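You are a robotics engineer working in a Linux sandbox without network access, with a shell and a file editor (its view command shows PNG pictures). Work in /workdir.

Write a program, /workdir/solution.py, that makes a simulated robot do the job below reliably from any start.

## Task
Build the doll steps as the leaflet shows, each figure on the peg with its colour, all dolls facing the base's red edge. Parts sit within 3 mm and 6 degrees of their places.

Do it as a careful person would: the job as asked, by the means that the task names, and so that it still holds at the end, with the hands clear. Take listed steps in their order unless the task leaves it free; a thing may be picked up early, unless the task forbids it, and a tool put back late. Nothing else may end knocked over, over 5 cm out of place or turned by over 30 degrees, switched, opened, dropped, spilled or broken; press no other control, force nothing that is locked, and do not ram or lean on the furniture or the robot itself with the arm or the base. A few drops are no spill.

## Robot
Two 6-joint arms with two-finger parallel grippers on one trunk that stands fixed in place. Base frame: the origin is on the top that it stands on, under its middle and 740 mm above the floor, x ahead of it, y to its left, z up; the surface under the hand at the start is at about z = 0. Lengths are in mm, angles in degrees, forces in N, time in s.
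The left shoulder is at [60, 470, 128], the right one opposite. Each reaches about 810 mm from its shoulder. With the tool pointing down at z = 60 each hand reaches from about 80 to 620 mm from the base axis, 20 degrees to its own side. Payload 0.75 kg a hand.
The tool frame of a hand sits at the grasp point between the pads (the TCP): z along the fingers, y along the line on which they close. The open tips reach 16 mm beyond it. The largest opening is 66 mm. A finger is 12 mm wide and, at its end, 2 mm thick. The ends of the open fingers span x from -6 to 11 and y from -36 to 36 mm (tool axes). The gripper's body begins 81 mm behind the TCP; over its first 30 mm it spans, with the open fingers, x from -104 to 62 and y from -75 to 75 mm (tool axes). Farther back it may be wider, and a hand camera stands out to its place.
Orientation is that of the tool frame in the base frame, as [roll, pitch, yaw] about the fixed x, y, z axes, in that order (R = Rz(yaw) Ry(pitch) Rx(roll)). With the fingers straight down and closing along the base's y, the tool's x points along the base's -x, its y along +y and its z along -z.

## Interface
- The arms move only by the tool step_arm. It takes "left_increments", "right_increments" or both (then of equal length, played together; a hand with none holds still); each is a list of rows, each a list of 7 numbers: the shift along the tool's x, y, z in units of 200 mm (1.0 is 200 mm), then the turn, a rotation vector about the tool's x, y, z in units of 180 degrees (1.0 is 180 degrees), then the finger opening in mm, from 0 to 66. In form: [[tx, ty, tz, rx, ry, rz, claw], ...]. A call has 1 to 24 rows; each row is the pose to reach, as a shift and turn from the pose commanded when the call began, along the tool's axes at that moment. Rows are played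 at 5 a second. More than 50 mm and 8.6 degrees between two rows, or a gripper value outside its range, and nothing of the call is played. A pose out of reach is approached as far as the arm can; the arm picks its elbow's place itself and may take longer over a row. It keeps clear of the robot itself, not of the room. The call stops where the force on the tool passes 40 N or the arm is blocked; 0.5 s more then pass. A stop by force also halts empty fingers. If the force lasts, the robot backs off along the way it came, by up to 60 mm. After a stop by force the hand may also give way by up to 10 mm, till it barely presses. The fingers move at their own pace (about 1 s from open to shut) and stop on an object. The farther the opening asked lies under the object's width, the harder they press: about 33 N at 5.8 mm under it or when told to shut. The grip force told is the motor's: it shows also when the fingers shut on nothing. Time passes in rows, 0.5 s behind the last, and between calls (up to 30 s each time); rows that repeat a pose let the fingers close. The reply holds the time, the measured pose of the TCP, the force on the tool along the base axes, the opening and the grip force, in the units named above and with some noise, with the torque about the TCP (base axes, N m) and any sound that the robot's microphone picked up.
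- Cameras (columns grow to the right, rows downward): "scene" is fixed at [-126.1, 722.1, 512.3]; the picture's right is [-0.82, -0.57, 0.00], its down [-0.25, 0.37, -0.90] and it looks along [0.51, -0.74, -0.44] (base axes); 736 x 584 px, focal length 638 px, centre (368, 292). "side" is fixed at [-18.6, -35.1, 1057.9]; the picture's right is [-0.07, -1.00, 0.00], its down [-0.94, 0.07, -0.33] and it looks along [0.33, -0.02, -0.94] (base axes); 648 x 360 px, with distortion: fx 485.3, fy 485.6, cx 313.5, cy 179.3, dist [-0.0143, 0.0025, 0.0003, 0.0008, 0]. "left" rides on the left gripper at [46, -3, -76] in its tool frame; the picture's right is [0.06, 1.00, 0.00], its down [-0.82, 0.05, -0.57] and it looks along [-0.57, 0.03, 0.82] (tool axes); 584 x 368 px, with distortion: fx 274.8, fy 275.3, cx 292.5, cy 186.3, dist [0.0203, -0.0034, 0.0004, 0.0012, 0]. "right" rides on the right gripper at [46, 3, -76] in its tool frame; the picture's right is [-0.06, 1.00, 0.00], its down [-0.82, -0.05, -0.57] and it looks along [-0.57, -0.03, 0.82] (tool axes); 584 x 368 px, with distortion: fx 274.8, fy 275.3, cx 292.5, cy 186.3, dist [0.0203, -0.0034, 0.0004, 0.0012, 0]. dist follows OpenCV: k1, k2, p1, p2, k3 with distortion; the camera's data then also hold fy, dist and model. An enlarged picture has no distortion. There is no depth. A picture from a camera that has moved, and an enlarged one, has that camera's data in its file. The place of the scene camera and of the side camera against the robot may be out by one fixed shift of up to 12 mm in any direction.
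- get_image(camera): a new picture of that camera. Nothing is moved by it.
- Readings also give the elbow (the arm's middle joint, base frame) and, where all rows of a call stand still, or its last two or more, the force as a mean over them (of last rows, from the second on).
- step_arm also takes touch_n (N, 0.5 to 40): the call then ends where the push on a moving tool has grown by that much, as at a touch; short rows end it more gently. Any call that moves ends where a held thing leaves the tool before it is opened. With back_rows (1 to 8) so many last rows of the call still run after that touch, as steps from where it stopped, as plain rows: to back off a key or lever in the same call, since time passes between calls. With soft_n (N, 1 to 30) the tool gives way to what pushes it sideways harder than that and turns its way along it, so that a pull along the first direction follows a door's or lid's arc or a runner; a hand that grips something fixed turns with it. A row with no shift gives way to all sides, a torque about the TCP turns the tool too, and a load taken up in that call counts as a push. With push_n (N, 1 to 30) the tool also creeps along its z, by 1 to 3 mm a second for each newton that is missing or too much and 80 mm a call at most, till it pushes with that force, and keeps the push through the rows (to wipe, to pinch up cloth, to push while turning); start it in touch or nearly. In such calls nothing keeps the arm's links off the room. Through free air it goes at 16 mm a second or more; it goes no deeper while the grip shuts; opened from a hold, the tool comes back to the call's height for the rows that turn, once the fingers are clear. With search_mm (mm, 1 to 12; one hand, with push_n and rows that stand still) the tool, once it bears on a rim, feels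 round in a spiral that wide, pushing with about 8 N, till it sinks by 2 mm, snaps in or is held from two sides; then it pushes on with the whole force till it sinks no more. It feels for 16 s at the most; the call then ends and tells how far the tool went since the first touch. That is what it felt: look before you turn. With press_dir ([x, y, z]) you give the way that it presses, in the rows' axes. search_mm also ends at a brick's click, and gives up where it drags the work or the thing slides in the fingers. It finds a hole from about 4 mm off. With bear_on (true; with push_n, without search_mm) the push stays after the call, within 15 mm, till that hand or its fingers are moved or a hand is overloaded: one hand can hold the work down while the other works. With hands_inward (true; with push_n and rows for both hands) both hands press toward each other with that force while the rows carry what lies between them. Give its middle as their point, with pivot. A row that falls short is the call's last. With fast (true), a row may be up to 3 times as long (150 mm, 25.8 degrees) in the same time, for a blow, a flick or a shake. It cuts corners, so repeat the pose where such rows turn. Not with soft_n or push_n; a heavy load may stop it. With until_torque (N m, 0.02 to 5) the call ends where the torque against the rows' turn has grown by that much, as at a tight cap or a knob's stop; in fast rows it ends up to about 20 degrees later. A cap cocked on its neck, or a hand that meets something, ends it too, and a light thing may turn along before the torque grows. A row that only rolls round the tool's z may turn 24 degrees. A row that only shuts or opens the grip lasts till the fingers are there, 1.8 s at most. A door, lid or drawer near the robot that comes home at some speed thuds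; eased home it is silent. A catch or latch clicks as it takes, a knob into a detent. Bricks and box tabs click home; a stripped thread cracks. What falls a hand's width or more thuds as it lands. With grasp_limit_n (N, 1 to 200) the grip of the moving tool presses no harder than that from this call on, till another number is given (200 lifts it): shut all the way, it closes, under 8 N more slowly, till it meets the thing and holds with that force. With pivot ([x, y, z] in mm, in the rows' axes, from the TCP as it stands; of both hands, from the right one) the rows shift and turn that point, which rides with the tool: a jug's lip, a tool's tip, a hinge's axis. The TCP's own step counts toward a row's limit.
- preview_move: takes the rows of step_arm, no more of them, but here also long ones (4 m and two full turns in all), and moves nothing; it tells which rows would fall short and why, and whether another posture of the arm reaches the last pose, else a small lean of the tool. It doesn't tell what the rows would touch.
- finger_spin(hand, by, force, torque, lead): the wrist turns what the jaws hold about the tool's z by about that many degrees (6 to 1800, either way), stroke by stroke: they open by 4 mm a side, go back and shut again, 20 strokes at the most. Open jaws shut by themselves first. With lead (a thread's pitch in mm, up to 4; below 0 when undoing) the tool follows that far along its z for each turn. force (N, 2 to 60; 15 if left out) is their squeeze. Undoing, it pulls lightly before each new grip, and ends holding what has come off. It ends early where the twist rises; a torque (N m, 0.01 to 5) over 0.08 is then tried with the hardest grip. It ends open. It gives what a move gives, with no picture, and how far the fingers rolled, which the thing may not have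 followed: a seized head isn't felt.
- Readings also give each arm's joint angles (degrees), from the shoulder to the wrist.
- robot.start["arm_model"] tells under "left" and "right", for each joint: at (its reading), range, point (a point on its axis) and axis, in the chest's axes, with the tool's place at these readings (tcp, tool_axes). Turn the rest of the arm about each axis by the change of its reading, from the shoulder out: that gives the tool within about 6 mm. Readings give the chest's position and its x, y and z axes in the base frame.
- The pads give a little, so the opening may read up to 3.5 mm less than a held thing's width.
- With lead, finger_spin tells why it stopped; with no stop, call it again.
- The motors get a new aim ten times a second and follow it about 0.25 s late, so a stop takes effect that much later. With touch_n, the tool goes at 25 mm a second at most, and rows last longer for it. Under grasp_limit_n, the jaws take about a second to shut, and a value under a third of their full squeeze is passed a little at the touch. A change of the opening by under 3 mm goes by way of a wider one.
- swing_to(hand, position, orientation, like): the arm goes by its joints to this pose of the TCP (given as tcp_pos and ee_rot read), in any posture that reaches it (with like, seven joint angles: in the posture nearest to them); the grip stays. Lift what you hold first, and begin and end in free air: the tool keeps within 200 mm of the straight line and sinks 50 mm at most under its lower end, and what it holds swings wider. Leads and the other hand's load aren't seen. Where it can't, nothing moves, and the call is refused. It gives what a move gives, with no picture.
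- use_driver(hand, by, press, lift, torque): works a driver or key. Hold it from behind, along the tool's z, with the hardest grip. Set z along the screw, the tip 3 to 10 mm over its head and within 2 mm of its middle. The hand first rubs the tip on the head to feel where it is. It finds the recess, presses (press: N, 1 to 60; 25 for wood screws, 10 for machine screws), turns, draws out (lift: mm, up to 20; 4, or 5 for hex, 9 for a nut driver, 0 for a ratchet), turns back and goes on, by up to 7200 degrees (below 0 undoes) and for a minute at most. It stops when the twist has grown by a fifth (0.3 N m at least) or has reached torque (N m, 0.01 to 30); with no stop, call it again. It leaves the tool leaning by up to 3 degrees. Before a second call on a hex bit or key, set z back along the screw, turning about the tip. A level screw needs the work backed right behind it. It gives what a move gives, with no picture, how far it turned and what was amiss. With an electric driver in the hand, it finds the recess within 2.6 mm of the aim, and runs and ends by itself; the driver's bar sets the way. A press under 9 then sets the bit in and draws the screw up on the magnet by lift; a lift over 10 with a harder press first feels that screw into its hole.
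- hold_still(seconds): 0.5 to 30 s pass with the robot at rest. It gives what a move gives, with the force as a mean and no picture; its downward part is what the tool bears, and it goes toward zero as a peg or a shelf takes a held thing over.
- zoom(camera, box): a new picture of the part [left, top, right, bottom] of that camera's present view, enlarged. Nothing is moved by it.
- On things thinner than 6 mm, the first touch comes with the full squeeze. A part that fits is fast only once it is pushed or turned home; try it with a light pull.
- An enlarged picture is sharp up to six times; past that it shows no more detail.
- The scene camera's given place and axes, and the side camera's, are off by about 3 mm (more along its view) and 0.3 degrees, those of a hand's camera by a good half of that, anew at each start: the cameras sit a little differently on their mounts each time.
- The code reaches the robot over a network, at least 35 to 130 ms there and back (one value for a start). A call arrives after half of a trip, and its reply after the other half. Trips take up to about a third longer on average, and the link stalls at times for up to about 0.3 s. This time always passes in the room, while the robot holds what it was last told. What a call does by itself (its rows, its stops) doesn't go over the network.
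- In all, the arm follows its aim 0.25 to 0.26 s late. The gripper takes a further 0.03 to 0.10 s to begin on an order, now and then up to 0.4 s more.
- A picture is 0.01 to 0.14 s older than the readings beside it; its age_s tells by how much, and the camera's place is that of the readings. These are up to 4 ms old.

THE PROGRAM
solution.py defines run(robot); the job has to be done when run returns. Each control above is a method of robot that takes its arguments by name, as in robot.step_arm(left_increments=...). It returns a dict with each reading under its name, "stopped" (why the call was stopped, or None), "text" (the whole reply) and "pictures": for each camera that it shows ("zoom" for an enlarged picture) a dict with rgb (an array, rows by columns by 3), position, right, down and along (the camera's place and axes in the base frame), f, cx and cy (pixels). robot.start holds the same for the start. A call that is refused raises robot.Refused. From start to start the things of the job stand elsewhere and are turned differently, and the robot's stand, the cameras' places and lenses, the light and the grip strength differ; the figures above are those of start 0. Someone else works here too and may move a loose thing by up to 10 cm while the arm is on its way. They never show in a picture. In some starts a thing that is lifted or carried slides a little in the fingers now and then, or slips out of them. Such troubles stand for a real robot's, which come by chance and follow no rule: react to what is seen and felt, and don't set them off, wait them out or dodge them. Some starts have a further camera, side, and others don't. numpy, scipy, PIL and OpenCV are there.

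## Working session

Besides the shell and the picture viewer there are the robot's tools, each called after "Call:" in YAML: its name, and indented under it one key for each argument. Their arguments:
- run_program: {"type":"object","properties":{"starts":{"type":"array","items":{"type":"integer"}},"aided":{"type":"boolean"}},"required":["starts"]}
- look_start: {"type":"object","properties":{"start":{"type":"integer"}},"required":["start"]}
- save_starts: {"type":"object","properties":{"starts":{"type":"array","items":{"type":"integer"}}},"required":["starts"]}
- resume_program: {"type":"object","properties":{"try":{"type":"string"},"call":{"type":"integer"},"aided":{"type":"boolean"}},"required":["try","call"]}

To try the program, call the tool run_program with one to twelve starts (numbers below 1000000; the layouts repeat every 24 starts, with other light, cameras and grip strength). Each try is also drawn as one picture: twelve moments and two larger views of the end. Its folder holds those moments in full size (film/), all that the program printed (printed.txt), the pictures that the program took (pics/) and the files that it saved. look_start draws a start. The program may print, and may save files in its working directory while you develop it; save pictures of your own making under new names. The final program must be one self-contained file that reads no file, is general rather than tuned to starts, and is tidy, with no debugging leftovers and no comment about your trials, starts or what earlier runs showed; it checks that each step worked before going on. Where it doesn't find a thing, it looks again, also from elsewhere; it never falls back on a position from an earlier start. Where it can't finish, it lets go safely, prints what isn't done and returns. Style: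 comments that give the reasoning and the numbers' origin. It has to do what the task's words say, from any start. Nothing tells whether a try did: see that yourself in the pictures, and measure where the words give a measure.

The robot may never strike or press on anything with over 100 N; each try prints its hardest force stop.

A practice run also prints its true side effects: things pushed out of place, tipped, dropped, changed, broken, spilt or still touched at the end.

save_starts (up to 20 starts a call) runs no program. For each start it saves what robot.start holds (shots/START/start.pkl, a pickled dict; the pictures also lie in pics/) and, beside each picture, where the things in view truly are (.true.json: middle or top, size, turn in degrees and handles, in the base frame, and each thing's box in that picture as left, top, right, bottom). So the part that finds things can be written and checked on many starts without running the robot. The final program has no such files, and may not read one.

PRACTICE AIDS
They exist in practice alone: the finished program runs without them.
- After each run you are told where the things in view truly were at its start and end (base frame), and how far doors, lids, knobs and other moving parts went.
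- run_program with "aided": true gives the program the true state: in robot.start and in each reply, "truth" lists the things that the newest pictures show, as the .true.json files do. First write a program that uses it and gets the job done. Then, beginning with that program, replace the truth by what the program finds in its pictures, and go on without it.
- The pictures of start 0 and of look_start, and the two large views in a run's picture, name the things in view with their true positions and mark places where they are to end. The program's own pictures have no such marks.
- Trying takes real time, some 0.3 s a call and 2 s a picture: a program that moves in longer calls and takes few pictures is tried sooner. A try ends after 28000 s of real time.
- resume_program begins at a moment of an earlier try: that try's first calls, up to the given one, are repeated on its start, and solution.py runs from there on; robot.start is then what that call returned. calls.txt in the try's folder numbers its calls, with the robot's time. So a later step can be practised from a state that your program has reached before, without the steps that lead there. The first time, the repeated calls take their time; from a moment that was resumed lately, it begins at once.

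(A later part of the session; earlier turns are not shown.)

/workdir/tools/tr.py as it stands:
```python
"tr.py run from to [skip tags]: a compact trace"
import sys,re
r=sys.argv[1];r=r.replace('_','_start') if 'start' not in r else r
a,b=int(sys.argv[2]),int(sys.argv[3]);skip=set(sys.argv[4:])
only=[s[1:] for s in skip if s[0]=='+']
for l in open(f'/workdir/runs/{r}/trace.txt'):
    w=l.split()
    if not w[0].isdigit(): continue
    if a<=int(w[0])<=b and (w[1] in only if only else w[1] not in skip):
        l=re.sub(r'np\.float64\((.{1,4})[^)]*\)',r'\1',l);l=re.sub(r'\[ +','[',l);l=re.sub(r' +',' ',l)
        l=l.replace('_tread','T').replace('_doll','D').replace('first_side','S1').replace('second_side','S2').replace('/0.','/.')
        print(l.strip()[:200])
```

```bash
cd /workdir; cat tools/lag3.py; echo ----; cat tools/util.py; echo ----; cat tools/dry2.py; echo ----; cat tools/fakerobot.py; echo; echo ---; cat tools/ts.py
```

```text
from lag import *
RR=[]
for run in sys.argv[1:]:
  for name in ('right','left'):
    R=table(run,name)[:330];RR.append(R)
def rob(A,y):
    x=np.linalg.lstsq(A,y,rcond=None)[0]
    for _ in range(8):
        w=1/(1+((y-A@x)/.3)**2)**.5;x=np.linalg.lstsq(A*w[:,None],y*w,rcond=None)[0]
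    return x,1.48*np.median(abs(y-A@x))
R=np.vstack(RR)
for j in range(6):
  for d in(-1,1):
    for lo,hi in((1,1),(2,8),(9,24)):
      m=(R[:,1,j]*d>.1)&(R[:,2,j]*d>0)&(R[:,5,j]>=lo-.1)&(R[:,5,j]<=hi+.1)&(R[:,6,j]<2)
      A=np.c_[np.ones(m.sum()),R[m,3,j]];x,s=rob(A,R[m,0,j])
      print('q%d dir %+d rows %d-%d n%4d'%(j,d,lo,hi,m.sum()),x.round(3),'mad %.2f'%s,'mean load %.1f -> %.2f'%(R[m,3,j].mean(),x@A.mean(0)),end=' || ' if hi<24 else '\n')
for k,R in enumerate(RR):
    o=[]
    for j in(1,2):
      for d in(-1,1):
        m=(R[:,1,j]*d>.1)&(R[:,2,j]*d>0)&(R[:,5,j]>=2);o.append(np.median(R[m,0,j]/R[m,3,j]))
    print(k,len(R),np.array(o))
----
import sys,pickle,json,glob,time,os;sys.path[:0]=['/workdir/src','/workdir/tools']
from f_find import *
np.set_printoptions(precision=2,suppress=True,linewidth=220)
def bgr(v): return np.ascontiguousarray(np.clip(v.rgb if hasattr(v,'rgb') else v,0,255).astype('uint8')[...,::-1])
def overlay(view,bodies,sc=2,spacing=3,others=(),mask=False):
    I=bgr(view)
    if mask: I[~view.free]=I[~view.free]//2+np.uint8([60,0,60])
    I=cv2.resize(I,None,fx=sc,fy=sc,interpolation=cv2.INTER_CUBIC)
    for b in bodies:
        if not in_sight(view,b): continue
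        px=visible_edges(view,b,list(bodies)+list(others),spacing)[1]
        for u in px: cv2.circle(I,tuple(np.rint(((u+.5)*sc-.5)*4).astype(int)),int(1.5*sc),(255,255,0),-1,cv2.LINE_AA,2)
    return I
def sheet(ims,cols,out='/workdir/view/a.png',labels=None):
    h=max(i.shape[0] for i in ims);w=max(i.shape[1] for i in ims);M=np.zeros(((len(ims)+cols-1)//cols*h,cols*w,3),'uint8')
    for k,i in enumerate(ims):
        i=i.copy()
        if labels is not None: cv2.putText(i,str(labels[k]),(3,13),0,0.45,(0,255,255),1)
        M[k//cols*h:k//cols*h+i.shape[0],k%cols*w:k%cols*w+i.shape[1]]=i
    cv2.imwrite(out,M)
def truth_of(n):
    T={}
    for f in glob.glob(f'/workdir/shots/{n%24}/pics/*.true.json'):
        for t in json.load(open(f))['things']: T[t['name'],tuple(t['centre'])]=t
    return list(T.values())
def startno(): return int(os.getcwd().split('start')[-1].split('_')[0])
PN=dict(red=RED,green=GREEN,yellow=YELLOW,orange=ORANGE,white=WHITE,pink=PINK,blue=BLUE,purple=PURPLE,black=BLACK)
def true_bodies(n):
    "tray and dict of bodies from the saved truth (development only)"
    B={};k=0
    for t in truth_of(n):
        x,y,z=t['centre'];T=flat(x,y,t['foot_top_z'][0],t['yaw']*DEG);nm=t['name']
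        if nm=='grooved base': B['base']=Body('base',base_shape(),T)
        elif nm=='stepped side': k+=1;B['side%d'%k]=Body('side%d'%k,side_shape(),T)
        elif nm in TREADS: B[nm]=Body(nm,tread_shape(*TREADS[nm]),T)
        elif 'doll' in nm or 'pot' in nm:
            sh=pot_shape() if 'pot' in nm else doll_shape(PN[nm.split()[0]])
            B[nm]=Body(nm,sh,T);B[nm].truth=t
    a=B['green tread'].T[:2,3];b=(B['side1'].T[:2,3]+B['side2'].T[:2,3])/2
    yaw=np.arctan2(*(b-a)[::-1])-np.arctan2(92-66,212.5+295);K=flat(*a,0,yaw)@shift(295,-66,0)
    tray=Body('tray',tray_shape(),K)
    B['arch']=Body('arch',arch_shape(),K@shift(-295,145.3,29))
    for b in B.values(): b.put(b.T,tray)
    return tray,B
def records(f):
    with open(f,'rb') as h:
        while True:
            try: yield pickle.load(h)
            except EOFError: return
def kept(run,want=None):
    "number, views, poses, held of each fit in a run"
    for n,vs,T,held in records(f'/workdir/runs/{run}/keep.pkl'):
        if want is not None and n not in want: continue
        V=[]
        for name,png,gain,f,c,cam,free,hand,width in vs:
            v=View(dict(rgb=cv2.imdecode(png,1)*gain,f=f,cx=c[0]+.5,cy=c[1]+.5),Body(name,None,hand),inv(hand)@cam);v.free=cv2.imdecode(free,0)>0;v.name=name;v.width=width;V.append(v)
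        yield n,V,T,held
def shape_of(k):
    return (pot_shape() if 'pot' in k else doll_shape(PN[k.split()[0]]) if 'doll' in k else tread_shape(*TREADS[k]) if 'tread' in k else globals()[k.rstrip('12').split()[-1]+'_shape']())
----
"whole job on a kinematic stand-in with perfect sight: dry2.py starts..."
import os;os.environ["OMP_NUM_THREADS"]="1"
from util import *
from fakerobot import Kin
import c_arm,l_job,j_search,i_hands,g_bench,k_plan
from l_job import *
c_arm.LAG[:]=c_arm.LAG[1].copy()
LOG=[]
for m in(l_job,j_search,i_hands,g_bench,k_plan): m.TRACE=lambda *a:LOG.append(a)
class Rb(Kin):
    class Refused(Exception): pass
    def hold_still(s,seconds): return s.r
class R:
    found=1
    def shows(s,*a): return True
class Dry(Job):
    def take_stock(s):
        n=s.n;tray,B=true_bodies(n);s.tray.local=tray.T;s.things=[s.tray];rng=np.random.default_rng(n)
        S=sorted([B['side1'],B['side2']],key=lambda b:-b.T[1,3]);B['first side'],B['second side']=S;B['pot']=B['toy water pot'];G=Ground([s.room,s.tray])
        for p in [s.base,*s.racked,*s.figures.values()]:
            b=B[p.name];p.put(b.T,s.tray);t=getattr(b,'truth',None)
            if t and t['tilt']:
                Rm=rot_z(rng.uniform(0,6.3))@rot_x(t['tilt']*DEG);p.put(pose(Rm,G.rest(p.shape,Rm[None],np.array([t['centre'][:2]]))[0]),s.tray)
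            s.things.append(p)
        s.things.append(Body('leaflet',leaflet_shape(),shift(-200,212,0)@pose(rot_x(-33*DEG)),s.tray));s.overview(False)
    def measure(s,*a): return R()
    def read_face(s,arm,d): d.yaw_doubt=1.5*DEG*(d.kind=='doll')
    def find(s,parts,*a): s.things+=parts
    def pick(s,a,p,g): s.robot.want=g.width;Job.pick(s,a,p,g)
if __name__=='__main__':
  for n in map(int,sys.argv[1:]):
    LOG.clear();rb=Rb(n);t=time.time();j=Dry(rb);j.n=n;j.build()
    for a in j.arms: j.park(a)
    o=[]
    for a in LOG:
        if a[0]=='take': o.append(a[1][:3]+('L' if a[2]=='left' else '')+'%.1f'%a[4])
        if a[0]=='aside': o.append('>(%d,%d%s)'%(*a[2][:2],'' if a[4]>.9 else ' lying'))
        if a[0]=='detour': o.append('~%d'%a[2])
        if a[0]=='stroke': o.append('B%s%d/%d'%(a[1][0],a[2],a[3]))
        if a[0] in('TROUBLE','noway'): o.append('!'+str(a[-1]))
    print(n,'%.0fs'%(time.time()-t),'rows',rb.rows,'missing',[p.name for p in j.places if not p.seated],' '.join(o).replace(' >','>'),flush=True)
----
"kinematic stand-in to catch plain errors offline"
from util import *
class Kin:
    def __init__(s,n):
        s.start=pickle.load(open(f'/workdir/shots/{n%24}/start.pkl','rb'));s.r=dict(s.start);s.r['stopped']=None;s.rows=0;s.calls=0
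        s.A={h:Arm(s,h) for h in('left','right')}
    def put(s,h,T):
        s.cmd=getattr(s,'cmd',{});s.cmd[h]=T;a=s.A[h];T=a.links(a.joints(T)+SAG)[2]
        s.r[h+'_tcp_pos']=T[:3,3];s.r[h+'_ee_rot']=Rotation.from_matrix(T[:3,:3]).as_euler('xyz',degrees=True);return s.r
    def swing_to(s,hand,position,orientation): return s.put(hand,pose(Rotation.from_euler('xyz',orientation,degrees=True).as_matrix(),position))
    def step_arm(s,**k):
        (h,rows),=k.items();h=h.split('_')[0];s.rows+=len(rows);s.calls+=1
        s.r[h+'_grip_width']=rows[-1][6] or s.want
        return s.put(h,s.cmd[h]@small(np.array(rows[-1][:6])*np.repeat([200,np.pi],3)))
    def zoom(s,camera,box): return dict(pictures=dict(zoom=dict(rgb=np.full((372,584,3),100,'uint8'),f=280.,cx=293.,cy=188.)))

---
"offline test of take_stock on the recorded surveys"
from replay import *
from j_search import *
import j_search
def stock(n,verbose=False):
    log=pickle.load(open(f'/workdir/runs/011_start{n}/log.pkl','rb'))
    W=Search(Fake(pickle.load(open(f'/workdir/runs/011_start{n}/start.pkl','rb'))))
    V=[W.still(getview(W.eyes,s)) for s in log[:12]];L=[]
    j_search.TRACE=lambda *a:L.append(a)
    t=time.time();W.take_stock(V);t=time.time()-t
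    tray,B=true_bodies(n);M=tray.T@inv(W.tray.T)
    print(n,'%.0fs'%t,*[g.round(2) for g in W.eyes.gain.values()],'tray',six(inv(tray.T)@W.tray.T)[[0,1,5]]/[1,1,DEG],'found',np.array([a[2].found for a in L if a[0]=='fit']))
    lf=[b for b in W.things if b.name=='leaflet'][0]
    print('  leaflet',six(lf.local)/spread(1,1),[a[1] for a in L if a[0]=='leaflet'][0].astype(int))
    S={a[1]:a for a in L if a[0]=='found'};o=[]
    for p in [W.base,*W.figures.values()]:
        b=B['toy water pot' if p.name=='pot' else p.name];tr=getattr(b,'truth',None);true=np.array(tr['centre']) if tr else apply(b.T,b.shape.centre)
        e=apply(M@p.T,p.shape.centre)-true
        o.append('%s %.1f/%.2f e%.0f%s%s'%(p.name.split()[0],S[p.name][4],S[p.name][4]/(S[p.name][5]+1e-9),np.linalg.norm(e),' t%.0f/%.0f'%(S[p.name][3],tr['tilt']) if tr and (tr['tilt'] or S[p.name][3]>1) else '' if tr else ' y%.1f'%(yaw_of(inv(b.T)@M@p.T)/DEG),'' if p in W.things else ' LOST'))
    print('  ',' | '.join(o),[k for k in S if k in RACKS])
    return W,V
if __name__=='__main__':
    for n in map(int,sys.argv[1:]): W,V=stock(n)
    sheet([overlay(v,W.things,1,3) for v in V],3,labels=range(12))
```

```bash
cd /workdir/tools; export FL=0.1 SG=0.13; python3 mt1.py 2>&1 | tail -36; cat replay.py; cat lag.py | head -30
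```

```text
[  8.31  -1.42 -13.65  23.29]
[-0.   -0.25 -0.23] [1.09 1.1  1.3 ]
('24', 'left') [ 1.4   1.16 -0.49] 0.4 1.1
('24', 'right') [-0.5   0.36  0.63] 0.29 0.7
('26', 'left') [1.93 0.59 0.02] 0.52 2.6
('26', 'right') [ 0.3  -1.04  1.87] 0.58 1.3
('29', 'left') [-0.83  0.17  0.54] 0.59 1.3
('29', 'right') [-1.43  0.83 -1.53] 0.36 0.9
('31', 'left') [-0.96 -0.95 -0.17] 0.33 1.0
('31', 'right') [ 0.88 -0.75  0.03] 0.86 1.5
('32', 'left') [-1.87  1.09  2.7 ] 0.43 1.5
('32', 'right') [ 0.45 -0.97 -3.02] 0.31 0.7
('37', 'left') [ 1.09 -0.43 -0.76] 0.67 1.2
('37', 'right') [-1.24 -1.38 -1.03] 0.26 0.6
('38', 'left') [-0.85  0.02 -0.4 ] 0.38 0.9
('38', 'right') [-0.06 -1.25 -1.58] 0.2 0.5
('45', 'left') [0.66 1.34 0.09] 0.57 1.9
('45', 'right') [ 1.03 -2.79 -0.58] 0.27 0.6
zero mean [  8.39  -1.47 -13.77  23.36] [1.09 1.11 1.28]
('24', 'left') [ 1.43  1.39 -0.34] [ 1.43  1.16 -0.4 ] 0.45
('24', 'right') [-0.48  0.56  0.75] [-0.46  0.36  0.71] 0.26
('26', 'left') [1.99 0.9  0.14] [1.96 0.6  0.1 ] 0.54
('26', 'right') [ 0.34 -0.83  1.96] [ 0.31 -1.04  1.97] 0.6
('29', 'left') [-0.89  0.42  0.8 ] [-0.81  0.16  0.63] 0.53
('29', 'right') [-1.4   1.06 -1.39] [-1.4   0.83 -1.43] 0.35
('31', 'left') [-1.   -0.71  0.21] [-0.93 -0.94 -0.09] 0.34
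('31', 'right') [ 0.93 -0.45  0.05] [ 0.89 -0.75  0.12] 0.87
('32', 'left') [-1.86  1.31  2.84] [-1.85  1.09  2.79] 0.43
('32', 'right') [ 0.46 -0.77 -2.84] [ 0.47 -0.97 -2.93] 0.33
('37', 'left') [ 0.92 -0.03  0.08] [ 1.11 -0.43 -0.68] 0.69
('37', 'right') [-1.21 -1.16 -0.87] [-1.21 -1.38 -0.93] 0.3
('38', 'left') [-0.86  0.28 -0.06] [-0.82  0.02 -0.33] 0.44
('38', 'right') [-0.05 -1.04 -1.37] [-0.03 -1.25 -1.5 ] 0.26
('45', 'left') [0.68 1.62 0.29] [0.68 1.34 0.19] 0.59
('45', 'right') [ 1.01 -2.55 -0.26] [ 1.06 -2.79 -0.5 ] 0.31
from util import *
STARTS=(24,26,29,31,32,37,38,45)
class Fake:
    def __init__(s,start): s.start=start
def load(n,tray=None):
    log=pickle.load(open(f'/workdir/runs/011_start{n}/log.pkl','rb'))
    rb=Fake(pickle.load(open(f'/workdir/runs/011_start{n}/start.pkl','rb')))
    L,R=Arm(rb,'left'),Arm(rb,'right')
    return log,L,R,Eyes(rb,[L,R],tray)
def getview(E,s):
    L,R=E.arms;a,o=(L,R) if s['hand']=='left' else (R,L)
    a.q=s['q'];a.width=s['width'];a.rest=np.eye(4);o.rest=np.eye(4);o.q=o.joints(s['other']);o.width=66
    a.hand.local=a.tool(a.q);o.hand.local=o.tool(o.q)
    return E.view(a,s['p'],a.width)
def calibrated(n):
    tray,B=true_bodies(n);log,L,R,E=load(n,tray);V=[]
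    kit=[b for b in B.values() if not hasattr(b,'truth')]
    for s in log[:12]:
        v=getview(E,s);t=time.time()
        f=E.locate([v],{b:b.level_doubt(1,.5) for b in kit},[tray]+kit,[tray]+kit)
        v.hand=Body('was',None,inv(tray.T)@v.hand.T,tray);v.found=f.found;v.t=time.time()-t;V.append(v)
    for v in V:
        v.hand.put(E.predict(v,E.state),tray)
        f=E.locate([v],{},[tray]+kit,[tray]+kit,learn=False);v.found2=f.found
    return tray,B,V,E,log
if __name__=='__main__':
    for n in STARTS:
        tray,B,V,E,log=calibrated(n)
        print(n,np.array([v.found for v in V]),np.array([v.found2 for v in V]),'%.2f'%np.mean([v.t for v in V]),tray.T[:2,3],yaw_of(tray.T)/DEG)
        if n==32: sheet([overlay(v,[tray]+[b for b in B.values() if not getattr(b,'truth',{}).get('tilt')],1,mask=True) for v in V],3,labels=range(12))
import sys;sys.path.insert(0,'/workdir/tools')
from util import *
from c_arm import *
def load(run):
    out={'left':[],'right':[]}
    for name,part,q,force,way,held in records(f'/workdir/runs/{run}/plays.pkl'): out[name].append((part,q,force,way,held))
    return out
def mk(name):
    a=Arm.__new__(Arm);a.shoulder=np.array([60,470. if name=='left' else -470.,128]);return a
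def table(run,name):
    "rows: lag, dq, daim last, load, q, n, held"
    a=mk(name);P=load(run)[name];R=[]
    for (p0,q0,*_),(p,q,f,w,h) in zip(P,P[1:]):
        A=np.vstack([p0[-1:],p]);d=np.diff(A,axis=0)
        R.append(np.array([q-p[-1],q-q0,A[-1]-A[max(len(A)-4,0)],a.load(q)*DEG,q,np.full(6,len(p)*DEG),np.full(6,h*DEG),A[-1]-A[0]])/DEG)
    return np.array(R)
def plot(X,Y,C,xr,yr,w=460,h=300):
    I=np.full((h,w,3),255,'uint8')
    for y in np.arange(np.ceil(yr[0]*2)/2,yr[1],.5):
        v=int((yr[1]-y)/(yr[1]-yr[0])*h);cv2.line(I,(0,v),(w,v),(150,150,150) if y==0 else (225,225,225),1);cv2.putText(I,'%.1f'%y,(w-30,v),0,.35,(0,0,0))
    for x,y,c in zip(X,Y,C): cv2.circle(I,(int((x-xr[0])/(xr[1]-xr[0])*w),int((yr[1]-y)/(yr[1]-yr[0])*h)),1,c,-1)
    return I
if __name__=='__main__':
    ims=[];lab=[]
    for run in ('015_start5','015_start14','015_start18'):
      for name in ('right',):
        R=table(run,name)
        for j in (1,2,4):
            m=abs(R[:,1,j])>.15
            C=[(255,0,0) if d>0 else (0,0,255) for d in R[m,1,j]]
```

```bash
cd /workdir; python3 tools/tr.py 015_0 195 600 settle face line | cut -c1-170; cat runs/015_start0/printed.txt
```

```text
196 fit #44 r 0.61 tray:195/.54 greenT:51/.90 redT:14/.93 arch:25/.52 base:299/.69 yellowT:70/.33
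196 base [338.66 8.22 18. ] -89.77
196 stroke right 15 15 [122.5 0. 29. -113.44 113.44 25.15]
202 fit #45 r 0.39 tray:27/.48 S1:23/1.00 S2:44/.75 base:119/.14
202 fit #46 r 0.39 tray:27/.48 S1:23/1.00 S2:44/.75 base:117/.15
202 fit #47 r 0.39 tray:27/.48 S1:23/1.00 S2:44/.75 base:119/.15
202 TROUBLE base the base is not where it was
209 fit #48 r 0.77 tray:101/.72 S1:85/.72 S2:23/.48 greenT:23/.96 redT:93/.94 arch:39/.77 yellowT:84/.83
214 fit #49 r 0.61 tray:143/.55 greenT:76/.86 redT:14/.93 arch:35/.49 yellowT:64/.55
215 found base [414.7 -6.2 28. ] 0.00 0.93 0.50
215 fit #50 rr 0.90 base:505/.91
219 fit #51 r 0.84 tray:42/.62 S1:6/.83 greenT:21/.95 redT:17/1.00 arch:63/.78 yellowT:53/.74 base:235/.93
221 fit #52 r 0.84 tray:37/.62 greenT:22/.86 redT:23/.96 arch:67/.72 yellowT:55/.69 base:232/.96
221 base [419.1 -4.13 18. ] -90.00
221 stroke right 22 22 [122.5 0. 29. -113.44 113.44 25.15]
226 fit #53 r 0.85 tray:159/.85 S1:78/.87 S2:56/.98 base:112/.86
230 fit #54 r 0.74 tray:109/.71 S1:95/.59 base:132/.94
230 at grasp [-0.21 -0.11 -1.13 -0.09 -0.09 0.03]
233 width 10.80
237 fit #55 r 0.73 tray:47/.79 S1:110/.55 S2:18/.67 base:103/.97
242 fit #56 r 0.74 S1:25/.24 S2:21/.71 base:104/.93
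246 fit #57 r 0.86 tray:45/.73 S1:83/.88 base:109/.97
251 fit #58 r 0.61 tray:64/.33 arch:14/.00 base:110/.92
256 fit #59 r 0.65 tray:48/.58 arch:35/.00 base:109/.95
259 fit #60 r 0.69 tray:45/.73 arch:32/.00 base:109/.94
267 fit #61 r 0.80 tray:87/.77 greenT:79/.78 redT:50/.82 arch:44/.73 yellowT:54/.46 base:255/.92
267 base [327.18 7.74 18. ] -31.60
267 stroke right 2 2 [-122.5 0. 29. -113.44 113.44 25.15]
270 fit #62 r 0.81 tray:72/.83 greenT:45/.69 redT:34/.91 arch:24/.88 base:113/.86
275 fit #63 r 0.58 tray:54/.35 greenT:72/.24 redT:40/.88 arch:55/.35 base:127/.92
285 at grasp [-0.57 0.33 -1.6 0.2 0.08 -0.38]
288 width 10.80
292 fit #64 r 0.60 tray:50/.30 greenT:55/.20 redT:28/1.00 arch:16/.06 base:105/.98
298 fit #65 r 0.87 tray:185/.81 S1:20/.80 greenT:59/.97 arch:73/.86 yellowT:34/.85 base:271/.94
298 base [326.04 2.73 18. ] -29.57
298 check first side [293.85 -103.74 -12. 0. 0. -60.14] 0.00
298 take first side right [0. 15. 55. -115.23 115.23 22.4 ] 0.00
302 fit #66 r 0.79 tray:230/.80 S1:130/.78 S2:79/.81 base:25/1.00
305 fit #67 r 0.78 tray:116/.77 S1:176/.83 S2:74/.78
309 at grasp [-0.91 -0.48 1.64 -0.23 -0.24 -0.08]
310 width 8.30
314 fit #68 r 0.80 tray:187/.83 S1:72/.89 S2:100/.74 base:8/1.00
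317 TROUBLE first side the right arm stopped: stopped in row 13 (right hand): the held thing left the tool; the commanded pose is now the measured one
325 fit #69 r 0.82 tray:155/.72 greenT:97/.71 redT:70/.84 arch:79/.86 base:215/.95
328 fit #70 r 0.72 tray:117/.68 greenT:94/.77 redT:49/.78 arch:59/.66 yellowT:45/.73 base:125/.79
329 found first side [369.94 -28.77 43.67] 91.19 0.34 0.65
329 fit #71 rr 0.13 S1:133/.14
331 fit #72 r 0.56 tray:146/.61 greenT:36/.94 redT:20/.90 arch:23/.30 yellowT:75/.52 base:219/.76 S1:132/.12
332 fit #73 r 0.60 tray:147/.61 greenT:36/.94 redT:20/.80 arch:22/.41 yellowT:76/.50 base:203/.80 S1:116/.23
332 fit #74 r 0.57 tray:143/.63 greenT:36/.94 redT:20/.80 arch:23/.48 yellowT:77/.51 base:223/.77 S1:132/.14
332 TROUBLE first side the first side is not where it was
339 fit #75 r 0.69 tray:119/.75 greenT:58/.71 redT:63/.83 arch:8/.88 yellowT:75/.37 base:223/.76
345 fit #76 r 0.87 tray:160/.75 S2:56/.88 greenT:126/.96 redT:26/1.00 base:176/.93
345 found first side [359.97 -34.79 58.64] 74.46 0.48 0.60
345 fit #77 rr 0.11 S1:188/.11
351 fit #78 r 0.62 tray:165/.67 greenT:64/.92 redT:17/1.00 arch:31/.68 yellowT:62/.63 base:186/.82 S1:132/.09
352 fit #79 r 0.61 tray:165/.68 greenT:64/.92 redT:17/1.00 arch:36/.61 yellowT:62/.65 base:179/.84 S1:139/.09
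352 fit #80 r 0.63 tray:164/.68 greenT:64/.92 redT:17/1.00 arch:34/.65 yellowT:62/.66 base:186/.82 S1:128/.10
352 TROUBLE first side the first side is not where it was
358 fit #81 r 0.70 tray:119/.76 greenT:54/.76 redT:63/.75 arch:11/.82 yellowT:77/.40 base:228/.76
364 fit #82 r 0.86 tray:153/.73 S2:53/.91 greenT:121/.97 redT:30/1.00 base:180/.92
364 found first side [337.85 -6.54 45.35] 87.70 0.56 0.70
365 fit #83 rr 0.91 S1:195/.95
368 fit #84 r 0.84 tray:150/.71 S2:86/.78 greenT:45/.89 redT:88/.94 arch:36/.72 yellowT:92/.84 base:155/.96 S1:77/.92
368 check first side [178.87 -38.63 13.16 -26.42 -87.24 -26.42] 0.00
368 TROUBLE first side no hand reaches the first side
374 fit #85 r 0.81 tray:165/.73 S2:92/.76 greenT:85/.87 redT:84/.98 arch:36/.69 yellowT:97/.82 base:157/.85
379 fit #86 r 0.77 tray:171/.78 greenT:41/.95 redT:15/.93 arch:40/.65 yellowT:49/.78 base:151/.77
379 found first side [343.25 -10.92 43.34] 89.61 0.36 0.62
379 fit #87 rr 0.87 S1:162/.93
382 fit #88 r 0.76 tray:113/.77 greenT:7/.86 redT:55/.82 arch:8/.88 yellowT:90/.33 base:203/.87 S1:139/.89
382 check first side [179.5 -37.83 12.52 -26.32 -86.39 -26.11] 0.00
382 TROUBLE first side no hand reaches the first side
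Trying again, as the base is not where it was.
Trying again, as the right arm stopped: stopped in row 13 (right hand): the held thing left the tool; the commanded pose is now the measured one.
Trying again, as the first side is not where it was.
Trying again, as the first side is not where it was.
Trying again, as no hand reaches the first side.
Trying again, as no hand reaches the first side.
Not in place: first side, second side, green tread, yellow tread, red tread, arch, black doll, pot, red doll, orange doll, green doll, purple doll, white doll, pink doll, blue doll, yellow doll.
```

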